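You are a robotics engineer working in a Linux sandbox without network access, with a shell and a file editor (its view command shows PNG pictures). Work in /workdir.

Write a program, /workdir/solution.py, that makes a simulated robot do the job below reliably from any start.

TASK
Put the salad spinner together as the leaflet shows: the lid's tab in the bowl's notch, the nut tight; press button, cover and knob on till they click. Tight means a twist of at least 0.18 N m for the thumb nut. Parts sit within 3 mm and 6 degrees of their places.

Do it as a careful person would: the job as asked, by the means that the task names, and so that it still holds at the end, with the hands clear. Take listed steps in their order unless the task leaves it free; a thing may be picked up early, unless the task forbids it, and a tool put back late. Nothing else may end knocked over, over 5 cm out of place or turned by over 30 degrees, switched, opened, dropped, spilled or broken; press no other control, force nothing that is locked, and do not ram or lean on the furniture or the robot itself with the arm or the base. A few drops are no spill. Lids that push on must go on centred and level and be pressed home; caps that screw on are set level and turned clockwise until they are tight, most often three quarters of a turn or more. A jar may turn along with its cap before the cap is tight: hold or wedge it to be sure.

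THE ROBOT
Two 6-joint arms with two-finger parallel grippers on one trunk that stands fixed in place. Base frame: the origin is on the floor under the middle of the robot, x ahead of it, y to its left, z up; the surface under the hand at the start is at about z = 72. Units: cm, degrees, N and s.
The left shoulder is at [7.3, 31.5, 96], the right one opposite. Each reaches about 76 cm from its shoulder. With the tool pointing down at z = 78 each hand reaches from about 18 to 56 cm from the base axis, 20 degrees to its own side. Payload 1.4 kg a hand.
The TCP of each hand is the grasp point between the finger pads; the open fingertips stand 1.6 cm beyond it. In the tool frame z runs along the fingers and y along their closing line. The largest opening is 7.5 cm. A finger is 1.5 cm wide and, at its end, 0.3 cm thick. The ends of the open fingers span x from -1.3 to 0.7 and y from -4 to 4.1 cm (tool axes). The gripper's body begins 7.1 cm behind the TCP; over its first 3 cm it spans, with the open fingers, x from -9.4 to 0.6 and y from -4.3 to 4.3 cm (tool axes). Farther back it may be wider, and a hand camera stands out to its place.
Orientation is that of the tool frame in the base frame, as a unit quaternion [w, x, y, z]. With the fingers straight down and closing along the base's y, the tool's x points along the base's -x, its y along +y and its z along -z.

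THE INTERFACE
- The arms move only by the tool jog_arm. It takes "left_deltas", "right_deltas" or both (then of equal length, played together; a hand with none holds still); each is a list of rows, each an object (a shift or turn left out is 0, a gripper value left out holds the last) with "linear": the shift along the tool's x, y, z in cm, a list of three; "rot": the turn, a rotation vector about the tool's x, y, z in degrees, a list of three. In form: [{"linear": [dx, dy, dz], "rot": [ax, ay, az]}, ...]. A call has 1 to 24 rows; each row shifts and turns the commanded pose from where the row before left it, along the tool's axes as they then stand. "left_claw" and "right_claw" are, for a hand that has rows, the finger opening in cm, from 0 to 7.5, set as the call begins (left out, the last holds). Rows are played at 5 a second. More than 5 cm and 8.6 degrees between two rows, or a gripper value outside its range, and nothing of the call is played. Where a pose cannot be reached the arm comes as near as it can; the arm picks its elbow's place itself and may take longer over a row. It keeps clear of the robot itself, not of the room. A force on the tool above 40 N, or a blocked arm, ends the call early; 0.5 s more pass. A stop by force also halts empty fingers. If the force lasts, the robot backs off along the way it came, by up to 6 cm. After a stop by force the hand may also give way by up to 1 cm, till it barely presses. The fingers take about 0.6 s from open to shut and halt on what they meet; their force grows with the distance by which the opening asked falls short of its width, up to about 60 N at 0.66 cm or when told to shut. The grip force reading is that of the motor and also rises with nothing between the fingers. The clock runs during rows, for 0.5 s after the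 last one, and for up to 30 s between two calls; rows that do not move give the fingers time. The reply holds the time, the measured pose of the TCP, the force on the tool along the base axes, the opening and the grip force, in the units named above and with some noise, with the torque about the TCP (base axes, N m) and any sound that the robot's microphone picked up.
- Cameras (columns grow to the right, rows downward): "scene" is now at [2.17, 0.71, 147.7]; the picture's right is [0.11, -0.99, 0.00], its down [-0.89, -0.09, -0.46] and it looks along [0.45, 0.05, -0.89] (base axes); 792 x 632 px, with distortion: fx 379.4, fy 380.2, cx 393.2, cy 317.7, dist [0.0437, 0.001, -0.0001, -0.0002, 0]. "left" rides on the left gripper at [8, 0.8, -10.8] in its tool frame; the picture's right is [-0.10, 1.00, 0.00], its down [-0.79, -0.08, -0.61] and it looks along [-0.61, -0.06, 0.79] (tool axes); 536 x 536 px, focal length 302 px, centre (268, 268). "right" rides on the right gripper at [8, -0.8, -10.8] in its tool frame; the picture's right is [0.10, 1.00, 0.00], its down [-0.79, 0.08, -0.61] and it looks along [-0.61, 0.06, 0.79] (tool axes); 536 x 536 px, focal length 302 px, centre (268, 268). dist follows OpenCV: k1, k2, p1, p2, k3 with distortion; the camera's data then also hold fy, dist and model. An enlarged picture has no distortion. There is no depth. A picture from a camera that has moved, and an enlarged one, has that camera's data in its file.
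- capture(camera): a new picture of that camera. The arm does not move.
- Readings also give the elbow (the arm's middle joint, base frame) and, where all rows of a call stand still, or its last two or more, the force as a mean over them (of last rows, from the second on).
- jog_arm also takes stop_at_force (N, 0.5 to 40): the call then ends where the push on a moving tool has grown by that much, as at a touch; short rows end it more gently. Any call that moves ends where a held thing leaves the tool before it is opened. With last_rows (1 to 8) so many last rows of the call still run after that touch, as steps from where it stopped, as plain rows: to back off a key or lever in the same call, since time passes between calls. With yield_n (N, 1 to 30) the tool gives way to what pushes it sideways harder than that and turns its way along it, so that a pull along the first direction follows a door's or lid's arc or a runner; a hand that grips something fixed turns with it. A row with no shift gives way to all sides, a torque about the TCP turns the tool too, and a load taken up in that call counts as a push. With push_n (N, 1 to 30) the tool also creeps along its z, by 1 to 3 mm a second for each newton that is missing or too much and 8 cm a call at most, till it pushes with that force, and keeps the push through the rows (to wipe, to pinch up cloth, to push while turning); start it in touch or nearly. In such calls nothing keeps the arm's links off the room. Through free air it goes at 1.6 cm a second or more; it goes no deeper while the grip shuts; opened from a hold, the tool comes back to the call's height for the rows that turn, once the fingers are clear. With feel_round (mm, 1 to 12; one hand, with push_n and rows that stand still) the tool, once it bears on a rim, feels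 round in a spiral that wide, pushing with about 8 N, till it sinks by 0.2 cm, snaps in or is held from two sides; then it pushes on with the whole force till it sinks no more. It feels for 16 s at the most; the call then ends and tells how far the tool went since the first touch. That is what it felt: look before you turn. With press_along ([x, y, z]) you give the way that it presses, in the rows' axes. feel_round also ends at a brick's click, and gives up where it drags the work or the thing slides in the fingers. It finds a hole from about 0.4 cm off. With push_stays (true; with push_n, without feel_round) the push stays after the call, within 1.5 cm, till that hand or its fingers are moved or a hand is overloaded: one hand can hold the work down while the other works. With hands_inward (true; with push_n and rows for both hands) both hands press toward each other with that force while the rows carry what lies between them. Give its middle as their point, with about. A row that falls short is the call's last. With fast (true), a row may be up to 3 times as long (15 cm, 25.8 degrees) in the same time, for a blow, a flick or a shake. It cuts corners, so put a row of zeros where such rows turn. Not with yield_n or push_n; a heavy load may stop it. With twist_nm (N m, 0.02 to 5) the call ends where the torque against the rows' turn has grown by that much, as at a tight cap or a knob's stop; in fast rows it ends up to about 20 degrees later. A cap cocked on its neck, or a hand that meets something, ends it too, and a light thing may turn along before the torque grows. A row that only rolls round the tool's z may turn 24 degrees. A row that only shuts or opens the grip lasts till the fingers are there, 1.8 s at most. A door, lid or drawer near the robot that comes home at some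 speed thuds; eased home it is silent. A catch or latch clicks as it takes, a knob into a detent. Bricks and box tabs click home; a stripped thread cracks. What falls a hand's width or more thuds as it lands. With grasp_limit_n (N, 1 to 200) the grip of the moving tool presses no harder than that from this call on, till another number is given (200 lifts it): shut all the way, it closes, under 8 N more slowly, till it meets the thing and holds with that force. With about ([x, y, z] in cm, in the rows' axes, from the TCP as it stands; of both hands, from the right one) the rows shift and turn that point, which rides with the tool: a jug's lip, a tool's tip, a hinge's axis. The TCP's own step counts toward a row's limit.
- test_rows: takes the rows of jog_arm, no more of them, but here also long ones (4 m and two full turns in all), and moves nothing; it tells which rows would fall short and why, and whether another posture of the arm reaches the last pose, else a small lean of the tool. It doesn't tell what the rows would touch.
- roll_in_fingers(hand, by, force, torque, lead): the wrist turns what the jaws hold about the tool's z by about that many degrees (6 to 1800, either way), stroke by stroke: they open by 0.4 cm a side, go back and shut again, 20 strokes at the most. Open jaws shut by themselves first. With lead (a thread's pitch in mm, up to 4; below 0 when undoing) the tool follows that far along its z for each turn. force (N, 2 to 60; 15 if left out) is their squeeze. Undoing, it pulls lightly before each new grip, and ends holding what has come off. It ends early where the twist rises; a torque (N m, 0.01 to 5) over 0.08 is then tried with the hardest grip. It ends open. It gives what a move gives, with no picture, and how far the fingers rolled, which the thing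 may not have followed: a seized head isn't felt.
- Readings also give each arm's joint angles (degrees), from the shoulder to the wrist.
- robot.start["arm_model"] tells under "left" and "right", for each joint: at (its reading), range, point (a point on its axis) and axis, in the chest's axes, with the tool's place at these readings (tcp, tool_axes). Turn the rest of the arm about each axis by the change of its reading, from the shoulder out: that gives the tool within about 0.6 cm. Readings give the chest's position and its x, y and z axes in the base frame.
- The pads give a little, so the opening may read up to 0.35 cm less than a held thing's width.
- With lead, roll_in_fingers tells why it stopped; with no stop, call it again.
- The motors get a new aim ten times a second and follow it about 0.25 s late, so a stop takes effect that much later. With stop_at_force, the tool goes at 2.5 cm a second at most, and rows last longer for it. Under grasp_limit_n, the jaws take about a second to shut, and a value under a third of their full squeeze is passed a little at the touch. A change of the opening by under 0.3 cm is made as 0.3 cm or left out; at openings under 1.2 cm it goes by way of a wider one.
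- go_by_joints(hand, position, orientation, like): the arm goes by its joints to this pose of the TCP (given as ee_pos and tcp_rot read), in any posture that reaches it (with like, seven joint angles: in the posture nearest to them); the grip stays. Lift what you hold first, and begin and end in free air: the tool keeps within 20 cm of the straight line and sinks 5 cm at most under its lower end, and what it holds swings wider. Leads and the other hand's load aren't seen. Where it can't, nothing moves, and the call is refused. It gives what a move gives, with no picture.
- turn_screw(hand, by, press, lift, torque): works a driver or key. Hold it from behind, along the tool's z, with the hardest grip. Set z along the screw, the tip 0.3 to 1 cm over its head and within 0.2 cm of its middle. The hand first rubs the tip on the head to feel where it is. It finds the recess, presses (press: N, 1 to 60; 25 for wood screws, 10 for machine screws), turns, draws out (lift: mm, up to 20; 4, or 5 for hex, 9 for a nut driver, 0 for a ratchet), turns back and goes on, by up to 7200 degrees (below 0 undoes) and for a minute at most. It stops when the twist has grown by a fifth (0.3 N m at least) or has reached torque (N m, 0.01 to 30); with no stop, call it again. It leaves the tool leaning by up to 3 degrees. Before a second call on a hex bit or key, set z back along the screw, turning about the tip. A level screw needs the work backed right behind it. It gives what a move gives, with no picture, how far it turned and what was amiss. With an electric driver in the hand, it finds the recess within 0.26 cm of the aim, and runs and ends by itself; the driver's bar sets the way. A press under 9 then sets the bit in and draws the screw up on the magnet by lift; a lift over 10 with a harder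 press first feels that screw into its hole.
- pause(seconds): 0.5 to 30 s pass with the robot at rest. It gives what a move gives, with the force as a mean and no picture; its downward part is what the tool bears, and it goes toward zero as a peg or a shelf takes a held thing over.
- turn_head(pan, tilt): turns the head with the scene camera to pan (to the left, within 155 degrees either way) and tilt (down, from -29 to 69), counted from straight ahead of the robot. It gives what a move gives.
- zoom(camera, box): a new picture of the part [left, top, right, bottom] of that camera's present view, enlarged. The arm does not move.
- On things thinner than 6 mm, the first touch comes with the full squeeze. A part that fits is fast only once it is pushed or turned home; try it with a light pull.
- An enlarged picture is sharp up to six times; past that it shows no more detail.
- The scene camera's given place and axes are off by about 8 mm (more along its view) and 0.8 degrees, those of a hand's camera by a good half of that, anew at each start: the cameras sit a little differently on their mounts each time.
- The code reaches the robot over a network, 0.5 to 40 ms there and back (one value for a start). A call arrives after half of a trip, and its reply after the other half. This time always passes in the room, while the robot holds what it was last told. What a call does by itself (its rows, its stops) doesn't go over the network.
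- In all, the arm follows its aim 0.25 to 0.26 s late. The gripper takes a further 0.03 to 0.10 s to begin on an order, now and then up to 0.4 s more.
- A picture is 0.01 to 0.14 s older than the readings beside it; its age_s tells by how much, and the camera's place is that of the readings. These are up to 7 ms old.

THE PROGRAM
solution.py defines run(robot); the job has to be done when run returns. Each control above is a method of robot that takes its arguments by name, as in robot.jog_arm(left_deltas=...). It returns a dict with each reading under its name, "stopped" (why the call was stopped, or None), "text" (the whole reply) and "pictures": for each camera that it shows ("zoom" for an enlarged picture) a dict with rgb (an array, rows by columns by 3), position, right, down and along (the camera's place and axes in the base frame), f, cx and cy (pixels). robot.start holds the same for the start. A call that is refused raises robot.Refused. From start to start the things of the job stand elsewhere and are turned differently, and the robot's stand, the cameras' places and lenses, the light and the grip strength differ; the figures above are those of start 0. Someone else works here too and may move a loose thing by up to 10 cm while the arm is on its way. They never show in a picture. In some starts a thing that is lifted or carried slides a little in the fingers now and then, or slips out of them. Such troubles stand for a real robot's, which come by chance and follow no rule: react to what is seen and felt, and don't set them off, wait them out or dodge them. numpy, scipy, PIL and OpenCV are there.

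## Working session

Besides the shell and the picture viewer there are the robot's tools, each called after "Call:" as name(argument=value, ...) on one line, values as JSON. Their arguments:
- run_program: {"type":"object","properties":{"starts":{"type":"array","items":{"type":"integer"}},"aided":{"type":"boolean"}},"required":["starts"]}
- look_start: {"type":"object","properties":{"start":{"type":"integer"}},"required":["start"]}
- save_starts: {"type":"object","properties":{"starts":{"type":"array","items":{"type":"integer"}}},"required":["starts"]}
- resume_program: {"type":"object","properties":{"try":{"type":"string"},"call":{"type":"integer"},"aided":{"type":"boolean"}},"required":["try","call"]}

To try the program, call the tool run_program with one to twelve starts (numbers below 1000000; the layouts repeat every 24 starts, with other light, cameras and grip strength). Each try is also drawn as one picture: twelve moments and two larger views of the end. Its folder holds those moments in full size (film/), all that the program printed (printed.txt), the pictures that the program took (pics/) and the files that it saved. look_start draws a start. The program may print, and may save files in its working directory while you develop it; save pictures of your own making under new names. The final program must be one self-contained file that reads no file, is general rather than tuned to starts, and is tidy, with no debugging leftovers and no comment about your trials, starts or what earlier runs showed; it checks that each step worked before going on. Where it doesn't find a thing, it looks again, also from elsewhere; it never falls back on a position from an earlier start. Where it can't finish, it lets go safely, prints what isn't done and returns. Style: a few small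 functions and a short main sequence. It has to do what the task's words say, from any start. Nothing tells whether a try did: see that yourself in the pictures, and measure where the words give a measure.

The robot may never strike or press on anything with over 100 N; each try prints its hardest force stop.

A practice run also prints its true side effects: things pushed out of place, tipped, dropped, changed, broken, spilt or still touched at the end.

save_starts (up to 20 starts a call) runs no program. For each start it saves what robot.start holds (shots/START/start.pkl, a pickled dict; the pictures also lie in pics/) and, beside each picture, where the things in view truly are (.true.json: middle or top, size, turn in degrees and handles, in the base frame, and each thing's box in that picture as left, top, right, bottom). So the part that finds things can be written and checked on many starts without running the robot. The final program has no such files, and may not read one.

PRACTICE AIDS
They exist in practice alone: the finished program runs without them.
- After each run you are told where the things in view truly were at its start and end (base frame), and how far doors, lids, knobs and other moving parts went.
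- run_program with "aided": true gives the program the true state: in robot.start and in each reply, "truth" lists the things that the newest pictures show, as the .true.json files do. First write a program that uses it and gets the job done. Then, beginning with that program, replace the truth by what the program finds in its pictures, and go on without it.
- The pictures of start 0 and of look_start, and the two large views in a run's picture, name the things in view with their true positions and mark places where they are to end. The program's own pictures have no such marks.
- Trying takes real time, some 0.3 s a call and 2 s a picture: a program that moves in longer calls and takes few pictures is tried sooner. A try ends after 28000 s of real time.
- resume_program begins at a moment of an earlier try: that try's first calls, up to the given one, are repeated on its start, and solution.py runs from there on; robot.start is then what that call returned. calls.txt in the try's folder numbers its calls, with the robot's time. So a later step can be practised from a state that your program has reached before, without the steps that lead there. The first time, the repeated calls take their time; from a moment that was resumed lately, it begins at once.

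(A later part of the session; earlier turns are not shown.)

```bash
cd /workdir && cat src/scene.py
```

```text
# ---------------------------------------------------------------- the scene

STAND = Shape(prism(oblong(50, 96), 74, 96, at=(-7, 0)))
TABLE_CORNERS = (28, 64, TABLE), (28, -64, TABLE), (80, 0, TABLE)
# Shares of matching edges: enough to look no further, and enough if nothing fits better.
SURE, LIKELY = 0.68, 0.6
# Till the nut holds it down, the crank tips by its own weight.
TIPPED = [rise(0.67 * share) @ turn(y=17 * share) for share in (0, 0.5, 1)]
# Once pressed on, these count as pieces of the lid's shape.
ON_LID = ('button', 'cover')


def astray(T, seat):
    """How far a pose is from a seat: across and up in cm, and its tilt."""
    offset = inv(seat) @ T
    return np.array([np.linalg.norm(offset[:2, 3]), abs(offset[2, 3]), tilt(offset)])


class Scene:
    """The robot and the parts, as far as they are known."""

    def __init__(self, robot):
        self.robot, self.head, self.facing = robot, None, None
        self.arms = [Arm(robot, side) for side in SIDE]
        self.parts = make_parts()
        self.bowl, self.lid, self.crank = self.parts['bowl'], self.parts['lid'], self.parts['crank']
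        self.bowl.placed = True
        dbg_begin(self)

    def others(self, part):
        return [other for other in self.parts.values() if other is not part and other.pose is not None]

    def blockers(self, part):
        """What may hide some of the part: not the clear bowl, nor what lies under it or is a piece of the lid."""
        def hides(other):
            under = other.big and part.big and part.placed
            if other is self.bowl or other.placed and (under or other.name in ON_LID):
                return False
            return np.linalg.norm((other.pose - part.pose)[:2, 3]) < other.shape.radius + part.shape.radius + 6

        near = [(other.shape, other.pose) for other in self.others(part) if hides(other)]
        return near + [arm.blocker() for arm in self.arms if not arm.parked]

    # ------------------------------------------------------------ finding things

    def floor(self, view, spot):
        """The height of what the view shows at a spot: the lid, or else the table."""
        if self.lid.placed:
            centre = self.lid.pose[:3, 3]
            if np.linalg.norm((view.seen_at(spot, centre[2] + 1) - centre)[:2]) < 10:
                return centre[2]
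        return TABLE + 0.4

    def viewpoints(self):
        """The scene camera, twice, and then the hand cameras over the table."""
        yield from (self.head, self.head)
        for arm in self.arms:
            for x, y, heading in ((34, 46, 30), (30, 30, 0), (34, 12, -30)):
                self.travel(arm, hand_pose((x, y * SIDE[arm.side], 98), heading * SIDE[arm.side], 0))
                yield arm
            self.park(arm)

    def spy(self, eye, part, floors, doubt):
        """The best fit of the part to the patches of its colour that this camera shows, as (score, pose)."""
        wide, best = eye.look(TABLE_CORNERS, 0), (0.0, None)
        for spot in blobs(wide, part, self.others(part))[:8]:
            view, floor = eye.look([spot], part.shape.radius + 4), self.floor(wide, spot)
            score, T = locate(view, part, spot, floors or (floor,), doubt)
            dbg('  find', part.name, spot, score, dbg_pose(T))
            dbg_view('find %s: %.2f' % (part.name, score), view, [(part.shape, T)])
            best = max(best, (score, grounded(view, part, T, floor)), key=first)
            if score > SURE:
                break
        return best

    def find(self, part, floors=None, doubt=(0.5, 15)):
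        """Look for the part on the whole table."""
        for eye in self.viewpoints():
            score, T = self.spy(eye, part, floors, doubt)
            if score > LIKELY:
                part.pose = T
                if eye is not self.head:
                    self.park(eye)
                return
        raise Failure('the %s is nowhere to be seen' % part.name)

    def refind(self, part):
        """Look for the part where it was last seen, and else everywhere."""
        view = self.head.look([part.middle()], part.shape.radius + 4)
        score, T = match(view, part, [part.pose], 2.0, (0.5, 8), self.blockers(part), False)
        dbg('  refind', part.name, score, dbg_pose(T))
        dbg_view('refind %s: %.2f' % (part.name, score), view, [(part.shape, T)])
        floor = part.points()[:, 2].min()
        if score > SURE:
            part.pose = grounded(view, part, T, floor if floor > 77 else TABLE + 0.4)
        else:
            self.find(part)

    def survey(self):
        """Find all parts; the three big ones, which lie flat on boards, tell how the scene camera is off."""
        for arm in self.arms:
            self.park(arm)
        self.head = Head(self.robot)
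        big = [self.parts[name] for name in ('basket', 'drive plate', 'lid')]
        for part in big:
            self.find(part, (71.5, 73, 74.5), (2, 10))
        eye, up = self.head.pose[:3, 3], unit(np.median([part.pose[:3, 2] for part in big], axis=0))
        level = pose(eye, rot(np.degrees(np.cross(up, UP)))) @ pose(-eye)
        boards = np.array([(level @ part.pose)[2, 3] for part in big]) - [0, 1.02, 1.12]
        for thing in big + [self.head]:
            thing.pose = rise(BOARD - np.median(boards)) @ level @ thing.pose
        self.find(self.bowl, (TABLE,), (0.15, 0.3))
        self.facing = yaw_of(self.bowl.pose)
        for part in sorted(self.parts.values(), key=lambda part: -part.shape.radius):
            if not part.big:
                self.find(part)

    # ------------------------------------------------------------ following the spinner

    def track(self):
        """Follow the spinner, by its uppermost big part, if it has been shifted or turned."""
        top = [part for part in self.parts.values() if part.big and part.placed][-1]
        doubt = (1, 1, 0.03, 0.3, 0.3, 4)
        for slack, sweep, blockers in ((1.0, 20, self.blockers(top)), (12.0, 90, ())):
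            guesses = [top.pose @ turn(z=a) for a in (range(-sweep, sweep + 1, 5) if top is self.lid else [0])]
            view = self.head.look(top.points(), slack + 1.5)
            score, T = match(view, top, guesses, slack, doubt, blockers, top is not self.lid)
            if abs(T[2, 3] - top.pose[2, 3]) > 0.4:
                level = pose(view.seen_at(T[:3, 3], top.pose[2, 3])) @ turn(z=yaw_of(T))
                score, T = fit(view, top.shape, level, blockers, (6, 3, 1.8), doubt)
            dbg('  track', top.name, score, twist(top.pose, top.twin(T, top.pose)))
            dbg_view('track %s: %.2f' % (top.name, score), view, [(top.shape, T)], self.blockers(top))
            if score > 0.5:
                return self.follow(view, top, T)

    def follow(self, view, top, T):
        """Move all that is put together along with its uppermost big part; only the lid turns the rest."""
        spin = wrap(yaw_of(inv(top.pose) @ T), top.period or 1)
        shift = pose([*T[:2, 3], 0]) @ turn(z=spin * (top is self.lid)) @ pose([*-top.pose[:2, 3], 0])
        for part in self.parts.values():
            if part.placed:
                part.pose = shift @ part.pose
        if top is not self.lid:
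            top.pose = top.pose @ turn(z=spin)
            self.bowl.pose = mark_turn(view, self.bowl.pose)
            dbg('  mark', dbg_pose(self.bowl.pose))
        if self.crank.placed:
            self.track_crank(view)

    def track_crank(self, view):
        """The crank may turn along with the nut, and it rises as the nut comes down."""
        hub = self.parts['large gear'].pose @ pose(self.crank.seat)
        guesses = [hub @ turn(z=a) @ T for a in range(0, 360, 10) for T in TIPPED]
        score, T = match(view, self.crank, guesses, 0.5, (0.2, 5), self.blockers(self.crank))
        dbg('  crank', score, dbg_pose(T), astray(T, hub))
        if score > 0.5:
            self.crank.pose = T if tilt(T) > 3 else hub @ turn(z=yaw_of(inv(hub) @ T))

    def register(self, arm, part, wide, again=True):
        """Take the hand's bearings from the lid, or close to the knob from the crank. Gives its view of the part."""
        mark = self.crank if part.name == 'knob' and not wide else self.lid
        view = arm.look(part.points(), 20 if wide else 3.5 if mark is self.lid else 5)
        shape, blockers = mark.shape, self.blockers(mark)
        score, T = fit(view, shape, mark.pose, blockers, (12, 6, 3, 1.5), (0.5, 2) if wide else (0.2, 0.25))
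        if wide or score < 0.5:
            guesses = [mark.pose @ turn(z=a) for a in ((0, -8, 8) if wide else (0,))]
            score, T = max([(score, T)] + search(view, shape, guesses, 2.5, None, blockers, doubt=(1, 3)), key=first)
            score, T = polish(view, shape, T, blockers, (0.5, 2))
        dbg('  lid', score, twist(mark.pose, T))
        if score < 0.48 and again and not wide:
            self.register(arm, part, True)
            return self.register(arm, part, False, False)
        if score < 0.4:
            dbg_view('lost lid: %.2f' % score, view, [(shape, T)], blockers)
            raise Mishap('the %s is out of sight' % mark.name)
        arm.pin(T, mark.pose)
        return view.moved(mark.pose @ inv(T))

    # ------------------------------------------------------------ moving about

    def travel(self, arm, target):
        """Up, in front of the leaflet, across and down. Small parts, which roll if they drop, are carried low."""
        points, others = hand_points(7.5), self.others(arm.load)
        slope, stride = (2, 7) if arm.load and not arm.load.big else (0, 25)
        if arm.load:
            points = np.r_[points, np.pad(apply(arm.held, arm.load.shape.points), ((0, 0), (0, 1)))]
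        things = np.array([[*part.middle()[:2], part.shape.radius, part.points()[:, 2].max()] for part in others]
                          + [[0, 0, 999, BOARD if others else 90]])

        def raised(T):
            hand = apply(T, points[:, :3])
            gaps = np.linalg.norm(hand[:, None, :2] - things[:, :2], axis=2) - things[:, 2] - points[:, 3:]
            tops = (things[:, 3] - slope * np.maximum(gaps - 5, 0)).max(1)
            return arm.within(rise(max(0, *tops + 3 + points[:, 3] / 2 - hand[:, 2])) @ T, -52)

        def drawn(T):
            return raised(pose([min(0, 67 - apply(T, points[:, :3])[:, 0].max()), 0, 0]) @ T)

        ends = np.clip(arm.joints(np.array([drawn(arm.pose), drawn(target)])), LOW, HIGH)
        across = [drawn(arm.place(q)) for q in np.linspace(*ends, 2 + int(np.ptp(ends, axis=0).max() / stride))]
        near = np.linalg.norm((target - arm.pose)[:2, 3]) < 3
        arm.go(*([] if near else [raised(arm.pose), *across, raised(target)]), target)

    def park(self, arm):
        arm.unpin()
        self.travel(arm, arm.place(np.array([50 * SIDE[arm.side], 0, 0, -10, 0, 0])))
        arm.parked = True

    def seats(self, part):
        """The poses in which the part may go on: gears in mesh, the crank pointing outward."""
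        def spin(name):
            return yaw_of(inv(self.bowl.pose) @ self.parts[name].pose)

        spins = np.arange(0.0, 360, 30 if part.name == 'drive plate' else part.period or 15)
        if part.name == 'large gear':
            spins -= wrap(spin('small gear'), 30) / 2
        if part is self.crank:
            spins -= 90 * round(spin('large gear') / 90)
        return [self.parts[part.mate].pose @ pose(part.seat) @ turn(z=a) for a in spins]

    def seat(self, part, like):
        return min(self.seats(part), key=lambda T: abs(yaw_of(inv(like) @ T)))

    def spots(self, part):
        return free_spots(self.head.look(TABLE_CORNERS, 0), part, self.others(part))

    def planner(self, part, goals):
        things = [(other.shape, other.pose, WALLS.get(other.name)) for other in self.others(part)]
        return Planner(self.arms, part, goals, things + [(STAND, np.eye(4), None)], self.head.pose[:3, 3])

    def plan(self, part):
        """The move that takes the part to its seat, or first to where it can be taken better."""
        planner = self.planner(part, self.seats(part))
        move = planner.direct(part.pose)
        if not part.big and (not move or move.cost > 3):
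            move = planner.detour(part.pose, self.spots(part), move.cost if move else planner.plenty + 25) or move
        if not move:
            raise Mishap('it is out of reach')
        dbg('  plan', part.name, move.arm.side, 'home' if move.home else 'to ' + dbg_pose(move.goal), 'cost', move.cost, 'q', move.arm.joints(part.pose @ move.grip), move.arm.joints(move.goal @ move.grip), 'grip', move.grip[:3, 3])
        return move


# ---------------------------------------------------------------- getting to know the arms

def find_lens(arm):
    """The hand camera's pose in the tool frame, from the fingers that it shows, as (score, pose)."""
    tips = fingertips(7.5)
    view = arm.look(apply(arm.pose, tips.points), 1.5)
    score, T = search(view, tips, [arm.pose], 1.5, doubt=(0.5, 0.3))[0]
    dbg('  lens', score, twist(np.eye(4), inv(arm.pose) @ T))
    dbg_view('lens: %.2f' % score, view, [(tips, T)])
    return score, inv(T) @ arm.pose @ arm.lens


def learn_from(bowl, arm):
    """Correct the arm's offsets from the bowl, if its camera shows that clearly."""
    view = arm.look(bowl.points(), 5)
    score, T = search(view, bowl.shape, [bowl.pose], 5, blockers=[arm.blocker()], doubt=(3, 8))[0]
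    score, T = polish(view, bowl.shape, T, [arm.blocker()], (2, 5))
    dbg('  bowl', score, dbg_pose(T))
    dbg_view('bowl: %.2f' % score, view, [(bowl.shape, T)], [arm.blocker()])
    if score > 0.5:
        arm.learn(T, bowl.pose)


def calibrate(scene, arm):
    """Look at the fingers and the bowl from three sides. Gives whether the bowl was seen, and stood still."""
    arm.offsets, arm.doubt, before = np.zeros(9), arm.DOUBT, scene.bowl.pose
    way = unit(np.r_[before[:2, 3] - [6, 30 * SIDE[arm.side]], 0])
    heading, best = np.degrees(np.arctan2(way[1], way[0])), (0, arm.lens)
    for back, height, lean, swing in ((10, 22, 10, 0), (4, 20, 25, 15), (2, 18, 35, -15)):
        scene.travel(arm, arm.within(hand_pose(before[:3, 3] + height * UP - back * way, heading + swing, lean), -35))
        best = max(best, find_lens(arm), key=first)
        arm.lens = best[1]
        learn_from(scene.bowl, arm)
    scene.park(arm)
    scene.track()
    return arm.offsets.any() and astray(scene.bowl.pose, before)[0] < 0.5
```

```bash
cd /workdir && cat src/job.py
```

```text
# ---------------------------------------------------------------- measuring with the hand at work

def sight(scene, arm, part, slack):
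    """Refine the pose of a loose part with the hand camera. Its twins are told apart only from afar."""
    view, blockers = arm.look(part.points(), slack + 0.5), scene.blockers(part)
    score, T = match(view, part, [part.pose], slack, (slack / 2, 8), blockers, slack > 1)
    dbg('  sight', part.name, score, dbg_pose(T), twist(part.pose, part.twin(T, part.pose)))
    dbg_view('sight %s: %.2f' % (part.name, score), view, [(part.shape, T)], blockers)
    if score < 0.5:
        raise Mishap('it is not where it was')
    before, part.pose = part.pose, part.twin(T, part.pose)
    if np.linalg.norm(twist(before, part.pose)[3:]) > 25:
        raise Mishap('it lies otherwise than it seemed')


def gauge(scene, arm, view, wide):
    """Measure how a small part sits in the fingers."""
    part = arm.load
    guess = part.pose = arm.pose @ arm.held
    blockers = scene.blockers(part)
    score, T = fit(view, part.shape, guess, blockers, (6, 3, 1.5), (0.05, 2))
    if wide or score < 0.85 * arm.clarity:
        guesses = [guess @ turn(z=a) for a in (range(-12, 13, 6) if part.period else [0])]
        score, T = max((score, T), match(view, part, guesses, 0.8, (0.4, 8), blockers, False), key=first)
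        arm.clarity = score if wide else max(score, 0.93 * arm.clarity)
    dbg('  held', score, twist(guess, part.twin(T, guess)), 'opening', arm.opening)
    dbg_view('load %s: %.2f' % (part.name, score), view, [(part.shape, T)], blockers, only=wide or score < 0.45)
    if score < 0.45:
        raise Mishap('it has slipped')
    part.pose = part.twin(T, guess)
    arm.held = inv(arm.pose) @ part.pose


def watch_big(scene, arm, wide):
    """Measure a big part in the hand with the scene camera."""
    part, guess = arm.load, arm.pose @ arm.held
    view, blockers = scene.head.look(apply(guess, part.shape.points), 1.5), [arm.blocker(0.5)]
    score, T = fit(view, part.shape, guess, blockers, (20, 12, 6, 3, 1.8), (0.5, 2))
    if wide or score < 0.85 * arm.clarity:
        score, T = max((score, T), match(view, part, [guess], 2.5, (1.0, 6), blockers, False), key=first)
        arm.clarity = score
    T = part.twin(T, guess)
    dbg('  watch', part.name, score, dbg_pose(T), twist(guess, T))
    dbg_view('watch %s: %.2f' % (part.name, score), view, [(part.shape, T)], blockers)
    if score < 0.4:
        raise Mishap('it has slipped')
    arm.pin(pose(guess[:3, 3]), pose(T[:3, 3]))
    arm.held = inv(arm.pose) @ T


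def watch_small(scene, arm, wide):
    """Measure the hand against the lid, and the part in the hand, in one picture."""
    part, crank = arm.load, scene.crank
    part.pose = arm.pose @ arm.held
    view = scene.register(arm, part, wide)
    if not wide:
        gauge(scene, arm, view, False)
    elif part.mate == crank.name:
        score, T = fit(view, crank.shape, crank.pose, scene.blockers(crank), (12, 6, 3, 1.5), (0.2, 3))
        dbg('  mate', score, twist(crank.pose, T))
        crank.pose = T if score > 0.45 else crank.pose
    dbg_view('held %s' % part.name, view, [(part.shape, arm.pose @ arm.held)] + scene.blockers(part)[:-1], [arm.blocker()])


def watch(scene, move, wide=False):
    """Where the held part is from its seat, in the arm's axes."""
    arm = move.arm
    if not move.gripping():
        raise Mishap('it has slipped out')
    (watch_big if arm.load.big else watch_small)(scene, arm, wide)
    arm.load.pose = arm.pose @ arm.held
    move.goal = scene.seat(arm.load, move.goal)
    return -arm.error(move.goal @ inv(arm.held), arm.held[:3, 3])


def inspect(scene, part, arm, seat):
    """Whether the part sits on its seat, as the scene camera shows a big one and the hand camera a small one."""
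    part.pose = seat
    view = scene.head.look(part.points(), 1.5) if part.big else scene.register(arm, part, False)
    places, blockers = [seat @ T for T in (TIPPED if part is scene.crank else [turn()])], scene.blockers(part)
    score, T = match(view, part, places, 1.0, (0.5, 5), blockers, part.big)
    part.pose = min(places, key=lambda place: astray(T, place)[2])
    dbg('  INSPECT', part.name, score, dbg_pose(T), astray(T, part.pose), 'yaw', wrap(yaw_of(inv(seat) @ T), part.period or 1))
    dbg_view('inspect %s: %.2f' % (part.name, score), view, [(part.shape, T)], blockers)
    dbg_truth(part.name)
    limits = (0.6, 0.15, 0.8) if part.big else (0.3, 0.25, 8)
    part.placed = bool(score > 0.4 and np.all(astray(T, part.pose) < limits))
    if not part.placed:
        part.pose = T
    elif part.name in ('small gear', 'large gear'):
        part.pose = part.pose @ turn(z=wrap(yaw_of(inv(part.pose) @ T), part.period))
    return part.placed


# ---------------------------------------------------------------- taking and setting down

def take(scene, part, move):
    """Come down on the part, looking again at each stage, grip it and lift it."""
    arm = move.arm
    arm.grip(7.5)
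    scene.travel(arm, rise(6) @ part.pose @ move.grip)
    sight(scene, arm, part, 2.5)
    arm.grip(move.width + 1.8)
    arm.go(rise(2.5) @ part.pose @ move.grip)
    sight(scene, arm, part, 0.8)
    arm.settle(rise(2.0) @ part.pose @ move.grip, [0.2, 0.15, 0.5, 2, 2, 2], tries=3)
    arm.slide(rise(0.3) @ part.pose @ move.grip)
    sight(scene, arm, part, 0.4)
    arm.settle(part.pose @ move.grip, [0.15, 0.12, 0.1, 2.5, 2.5, 2.5], tries=4)
    dbg('  at grip', arm.error(part.pose @ move.grip))
    arm.relax()
    arm.grip(0)
    dbg('  gripped', arm.opening, 'want', move.width, arm.error(part.pose @ move.grip))
    if not move.gripping():
        raise Mishap('the fingers missed it')
    arm.move, arm.load, arm.held, arm.clicked, move.start = move, part, inv(arm.pose) @ part.pose, False, part.pose
    (arm.go if move.start[2, 3] < 78 else arm.slide)(rise(4) @ arm.pose)
    if not part.big:
        gauge(scene, arm, arm.look(apply(arm.pose @ arm.held, part.shape.points), 1.1), True)


def lay(scene, arm, goal):
    """Set the held part down on the table."""
    scene.travel(arm, rise(2.5) @ goal @ inv(arm.held))
    arm.touch_down(rise(-2.5) @ goal @ inv(arm.held))
    arm.load.pose = arm.pose @ arm.held
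    dbg('  laid', dbg_pose(arm.load.pose), 'lowest', arm.load.points()[:, 2].min())
    arm.let_go(1.2)


def put_back(scene, arm):
    """Set down what the hand holds, unless that has slipped out or is fast on the spinner."""
    part, move = arm.load, arm.move
    # Fingers that have just lost a part may be closing on the shaft under it.
    arm.grip(0)
    offset = astray(arm.pose @ arm.held, move.goal)
    part.fast = arm.clicked or part.name == 'nut' and np.all(offset < (0.4, 0.3, 10))
    if part.fast or not move.gripping():
        return arm.let_go(1.2)
    if offset[0] < 1.5:
        arm.slide(rise(4) @ arm.pose, free=False)
    arm.unpin()
    lay(scene, arm, move.start if move.start[2, 3] < 78 else resting(part, turn(), *scene.spots(part)[0][:2], BOARD))


def clear_hands(scene):
    """Empty both hands and park them."""
    for arm in scene.arms * 3:
        try:
            if arm.load and arm.shut:
                put_back(scene, arm)
            elif arm.load or arm.shut:
                arm.let_go(1.2)
            if not arm.parked:
                scene.park(arm)
        except Mishap as mishap:
            print('While clearing the hands:', mishap)
            dbg('  MISHAP clearing', str(mishap))


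# ---------------------------------------------------------------- putting a part on

CLICKING = ('button', 'cover', 'knob')
# Where to aim next if a part does not go on: cm inward, cm aside, and the turn as a multiple of its play.
AIMS = [(0, 0, 0), (0.06, 0, 0), (0.03, 0.04, 1), (0.03, -0.04, -1), (0.15, 0, 2), (-0.06, 0, -2), (0.06, 0.08, 0),
        (0.06, -0.08, 0), (0.25, 0, 3), (0, 0, -3)]


def over(move, height, outward=0.0, aside=0.0, spin=0.0):
    """The tool pose that holds the part over its seat, with the elbow as it will be at the seat."""
    arm, point = move.arm, move.arm.held[:3, 3]
    q = np.clip(arm.joints(move.goal @ turn(z=spin) @ inv(arm.held)), STEADY, HIGH)
    T = arm.place(arm.lifted(q, point, height))
    return pose(move.goal[:3, 3] + rot([0, 0, q[0]]) @ [outward, aside, height] - apply(T, point)) @ T


def align(scene, move, height, tolerance, inward, aside, spin):
    """Hold the part where the shoulder's arc will bring it down on its place. Gives how far it is over the height."""
    arm, part, point = move.arm, move.arm.load, move.arm.held[:3, 3]
    # A hand that leans outward slides outward as it bears down, so it starts a little inward.
    lean = np.clip((arm.pose[:3, 2] @ arm.radial())[0] / 0.3, 0, 1)
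    slant, play = 1.2 if part.shape.radius > 4 else 2.5, np.clip(2 * part.play, 0.6, 1.2) if part.period else 8
    limits = np.array([max(tolerance, 0.08 * lean), tolerance, max(tolerance, 0.2), slant, slant, play])
    arm.slide(over(move, height + 0.55, spin=spin), point, free=False)
    slope = np.divide(*arm.jacobian(point)[[0, 2], 1])
    for step in range(10):
        watch(scene, move)
        target = over(move, height + 0.35, 0.35 * slope - 0.04 * lean - inward, aside, spin)
        miss = arm.error(target, point)
        miss[0] -= slope * miss[2]
        dbg('  align', -miss)
        off = np.abs(miss) > 1.3 * limits
        # Only the jerky joints can take out a tilt, so the position must give way for that.
        leeway = 0.25 if step < 6 and off[3:5].any() else 0
        if not off.any() or not arm.nudge(target, np.maximum(limits, leeway), point):
            break
    if np.linalg.norm(miss[:2]) > tolerance + 0.6:
        raise Mishap('the hand cannot hold it over its place')
    return 0.35 - miss[2]


def sink(scene, move, height):
    """Lower the part to this height over its seat, if it goes easily. Gives where it then is."""
    arm, point = move.arm, move.arm.held[:3, 3]
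    for _ in range(4):
        outward, _, excess = -arm.error(over(move, height), point)[:3]
        if excess > 0.1 and move.gripping():
            # A part that is held up slides outward; once past its place, it is eased off and drawn back.
            way = (0.05, -outward) if outward > 0.25 else (-min(excess + 0.1, 1), 0)
            arm.step(arm.lifted(arm.q, point, *way) - arm.q, free=False)
    return watch(scene, move)


def enter(scene, move, height, tolerance):
    """Sink the part well past the height where it meets its mate."""
    arm, past, shim = move.arm, max(height - 0.75, move.arm.load.drop), move.arm.shim
    for inward, aside, spin in AIMS:
        gap = align(scene, move, height, tolerance, inward, aside, spin * arm.load.play)
        arm.peck(gap, gap + min(0.4, height - past), arm.held[:3, 3])
        after = sink(scene, move, past)
        if past + 0.2 <= after[2] < height - 0.3:
            after = sink(scene, move, past)
        dbg('  PECK', arm.load.name, height, 'to', after)
        if after[2] < past + 0.2 and np.linalg.norm(after[:2]) < tolerance + 0.35:
            return
        if abs(yaw_of(arm.shim @ inv(shim))) > 8:
            raise Mishap('it drags the spinner round')
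    raise Mishap('it would not go on')


def press(arm):
    """Bear down on the held part, harder and harder, till it clicks."""
    rest = arm.q
    for force in range(3, 31, 3):
        if not arm.clicked:
            arm.send(arm.bearing(rest, force, arm.held[:3, 3]))
            dbg('  press', force, DBG['moves'][-1]['ft_force'], DBG['moves'][-1]['moment'], 'dq', arm.q - rest)
    arm.send(arm.bearing(rest, 2, arm.held[:3, 3]))
    if not arm.clicked:
        raise Mishap('it did not click')


def put(scene, part, move):
    """Bring the held part down on its seat, let go, and see that it sits right."""
    arm, height = move.arm, part.gates[0][0]
    scene.travel(arm, over(move, height + 1.5))
    watch(scene, move, wide=True)
    arm.settle(over(move, height + 1.2), (0.3, 0.3, 0.4, 0.6, 0.6, 0.6), arm.held[:3, 3], 3)
    for gate in part.gates:
        enter(scene, move, *gate)
    sink(scene, move, part.drop - 0.3)
    dbg('  down', -arm.error(move.goal @ inv(arm.held), arm.held[:3, 3]))
    dbg_checkpoint(scene, 'down ' + part.name, move)
    if part.name in CLICKING:
        press(arm)
    part.fast = arm.clicked or part.name == 'nut'
    arm.let_go(0.4 if part.name == 'basket' else 1.0)
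    if part.big:
        scene.park(arm)
    if not inspect(scene, part, arm, move.goal):
        raise Mishap('it does not sit right')


def recheck(scene, part):
    """Whether a part that has come to lie at its seat is on after all."""
    seat, arm = scene.seat(part, part.pose), scene.arms[int(scene.bowl.pose[1, 3] < 0)]
    if np.any(astray(part.pose, seat) > (1.2, 1.5, 25)) or part.name in CLICKING and not part.fast:
        return False
    if part.fast:
        part.pose, part.placed = seat, True
        return True
    if not part.big:
        scene.travel(arm, hand_pose(scene.lid.pose[:3, 3] + (-2, 0, 10), -35 * SIDE[arm.side], 35))
        scene.register(arm, part, True)
    return inspect(scene, part, arm, seat)


def better_stand(scene):
    """A pose for the spinner, if it has come far round or the hands would hardly reach the cover's seat."""
    lid, cover = scene.lid, scene.parts['cover']

    def effort(T):
        hands = T @ pose(cover.seat) @ cover.grips[0]
        return 0 if cover.placed else min(awkwardness(arm, hands).min() for arm in scene.arms)

    goals = [(pose(lid.pose[:3, 3] - (back, 0, 0)) @ turn(z=scene.facing + a), back / 2 + abs(a) / 25)
             for back in (0, 2, 4) for a in range(-15, 16, 5)]
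    goal = min(goals, key=lambda item: effort(item[0]) + item[1])[0]
    needed = effort(lid.pose) > max(3.2, effort(goal) + 1) or abs(wrap(yaw_of(lid.pose) - scene.facing)) > 22
    dbg('  swivel', needed, effort(lid.pose), effort(goal), dbg_pose(goal))
    return goal if needed else None


def swivel(scene, goal):
    """Slide the spinner to this pose by the boss on its lid. Gives whether a hand could get at that."""
    lid, planner = scene.lid, scene.planner(scene.lid, [goal])
    planner.ranks = np.where(planner.widths > 2, 0, np.inf)
    move = planner.direct(lid.pose)
    if not move:
        return False
    arm, way = move.arm, twist(lid.pose, goal)
    dbg('  swivel', arm.side, move.cost, move.grip[:3, 3], arm.joints(lid.pose @ move.grip))
    arm.grip(move.width + 1.8)
    scene.travel(arm, rise(6) @ lid.pose @ move.grip)
    for height in (2.5, 0.3):
        scene.register(arm, lid, True)
        arm.slide(rise(height) @ lid.pose @ move.grip)
    scene.register(arm, lid, True)
    arm.settle(lid.pose @ move.grip, [0.15, 0.12, 0.15, 2.5, 2.5, 2.5], tries=4)
    arm.relax()
    arm.grip(0)
    dbg('  gripped', arm.opening, 'want', move.width, arm.error(lid.pose @ move.grip))
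    if move.gripping():
        path = arm.joints(np.array([nudged(arm.pose, way * share, lid.pose[:3, 3]) for share in np.linspace(0, 1, 9)]))
        for q in path[1:]:
            arm.send(arm.bearing(q, 3, TIP, path[-1] - path[0]))
            dbg('  slid', arm.q - q, DBG['moves'][-1]['ft_force'])
    arm.let_go(1.2)
    return True


def mount(scene, part):
    """One go at getting the part onto its seat. Gives whether it is on."""
    scene.refind(part)
    stand = better_stand(scene) if scene.lid.placed else None
    if stand is not None and swivel(scene, stand) or recheck(scene, part):
        return part.placed
    clear_hands(scene)
    move = scene.plan(part)
    try:
        take(scene, part, move)
        dbg_checkpoint(scene, 'held ' + part.name, move)
        if move.home:
            put(scene, part, move)
        else:
            lay(scene, move.arm, move.goal)
    except Mishap:
        part.shun(move.grip)
        raise
    return part.placed


# ---------------------------------------------------------------- tightening the nut

# The reading of the torque includes up to 0.2 N m of the joints' friction.
TIGHT = 0.42


def see_nut(scene, arm, nut, view):
    """Find the nut on the axle, and take the hand's bearings from it. Gives how far it has still to go down."""
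    score, T = match(view, nut, [nut.pose], 1.0, (0.5, 0.5), [arm.blocker()])
    dbg('  nut', score, (T - nut.pose)[:3, 3], 'height', T[2, 3] - scene.seats(nut)[0][2, 3] + THREAD)
    dbg_view('nut: %.2f' % score, view, [(nut.shape, T)], [arm.blocker()])
    if score < 0.5:
        raise Mishap('it is out of sight')
    nut.pose = pose([*nut.pose[:2, 3], T[2, 3]])
    arm.pin(pose(T[:3, 3]), nut.pose)
    return T[2, 3] - scene.seats(nut)[0][2, 3] + THREAD


def stroke(scene, arm, helper, nut):
    """Turn the open hand back, grip the nut and turn it. Gives whether it got tight."""
    path = arm.arc(apply(nut.pose, 0.85 * UP))
    arm.go(*map(arm.place, path[:np.abs(path - arm.q)[:, 5].argmin() + 1:9][::-1]))
    see_nut(scene, arm, nut, arm.look(nut.points(), 1.5))
    path = arm.arc(apply(nut.pose, 0.85 * UP))
    arm.settle(arm.place(path[0]), (0.2, 0.12, 0.2, 3, 3, 3), TIP, 4)
    arm.relax()
    dbg('     at', len(path), arm.error(arm.place(path[0]), TIP)[:3], 'shim', apply(arm.shim, nut.pose[:3, 3]) - nut.pose[:3, 3])
    if np.abs(arm.error(arm.place(path[0]), TIP)[:3]).max() > 0.35:
        return False
    arm.grip(0, 200)
    tight = 2.2 < arm.opening < 2.62 and arm.screw(path, TIGHT, helper)
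    dbg_truth('nut', 'bowl', 'crank arm')
    arm.relax()
    arm.grip(4.2)
    return tight


def hold_down(scene, arm):
    """Bear on the lid with the shut fingers, clear of the button, so that the bowl stays where it is."""
    spot = hand_pose(apply(scene.lid.pose, (-7.2, -3.2, 0)), -75, 55) @ pose(-TIP)
    arm.grip(0)
    scene.travel(arm, rise(6) @ spot)
    scene.register(arm, scene.lid, True)
    arm.slide(rise(1.2) @ spot, TIP)
    arm.touch_down(rise(-1.5) @ spot)
    rest = arm.q
    dbg('  touched', arm.error(spot, TIP))
    for force in (5, 10, 15):
        arm.send(arm.bearing(rest, force, TIP))
        dbg('  hold', force, DBG['moves'][-1]['ft_force'], arm.error(spot, TIP))


def tighten(scene, nut):
    """Turn the nut till the twist stops it; at the next go, see that it is down. Gives whether it is."""
    helper, arm = scene.arms
    if not nut.tight:
        hold_down(scene, helper)
    path = arm.arc(apply(nut.pose, 3.5 * UP))
    arm.grip(4.2)
    scene.travel(arm, arm.place(path[len(path) // 2]))
    scene.register(arm, nut, True)
    height = see_nut(scene, arm, nut, scene.register(arm, nut, False))
    if nut.tight:
        nut.tight = height < 0.15
        return nut.tight
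    arm.slide(rise(-2.65) @ arm.pose, TIP)
    nut.tight = any(stroke(scene, arm, helper, nut) for _ in range(40))
    return False


# ---------------------------------------------------------------- the job

def persist(scene, step, thing):
    """Repeat a step till it is done, with the hands cleared after each go."""
    for _ in range(10):
        done = False
        try:
            scene.track()
            done = step(scene, thing)
        except Mishap as mishap:
            print('The %s: %s. Trying again.' % (thing.name, mishap))
            dbg('  MISHAP', thing.name, str(mishap))
        clear_hands(scene)
        if done:
            return
    raise Failure('no way was found to %s the %s' % (step.__name__, thing.name))


def assemble(scene):
    for part in scene.parts.values():
        if not part.placed:
            persist(scene, mount, part)
            dbg_checkpoint(scene, part.name)
        if part.name in ON_LID:
            scene.lid.shape = Shape(*scene.lid.shape.lofts, *[piece + part.seat for piece in part.shape.lofts])
        if part.name == 'nut' and not part.tight:
            persist(scene, tighten, part)
            dbg_checkpoint(scene, 'tight')


def report(scene):
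    left = [part.name for part in scene.parts.values() if not part.placed]
    if not scene.parts['nut'].tight:
        left.append('tightening the nut')
    print('Not done: ' + ', '.join(left) if left else 'The spinner is together.')


def run(robot):
    scene = Scene(robot)
    try:
        scene.survey()
        for arm in scene.arms:
            persist(scene, calibrate, arm)
        dbg_checkpoint(scene, 'survey')
        assemble(scene)
    except (Failure, Mishap, robot.Refused) as trouble:
        print('Stopped:', trouble)
        dbg('  STOPPED', str(trouble))
        clear_hands(scene)
    report(scene)
```

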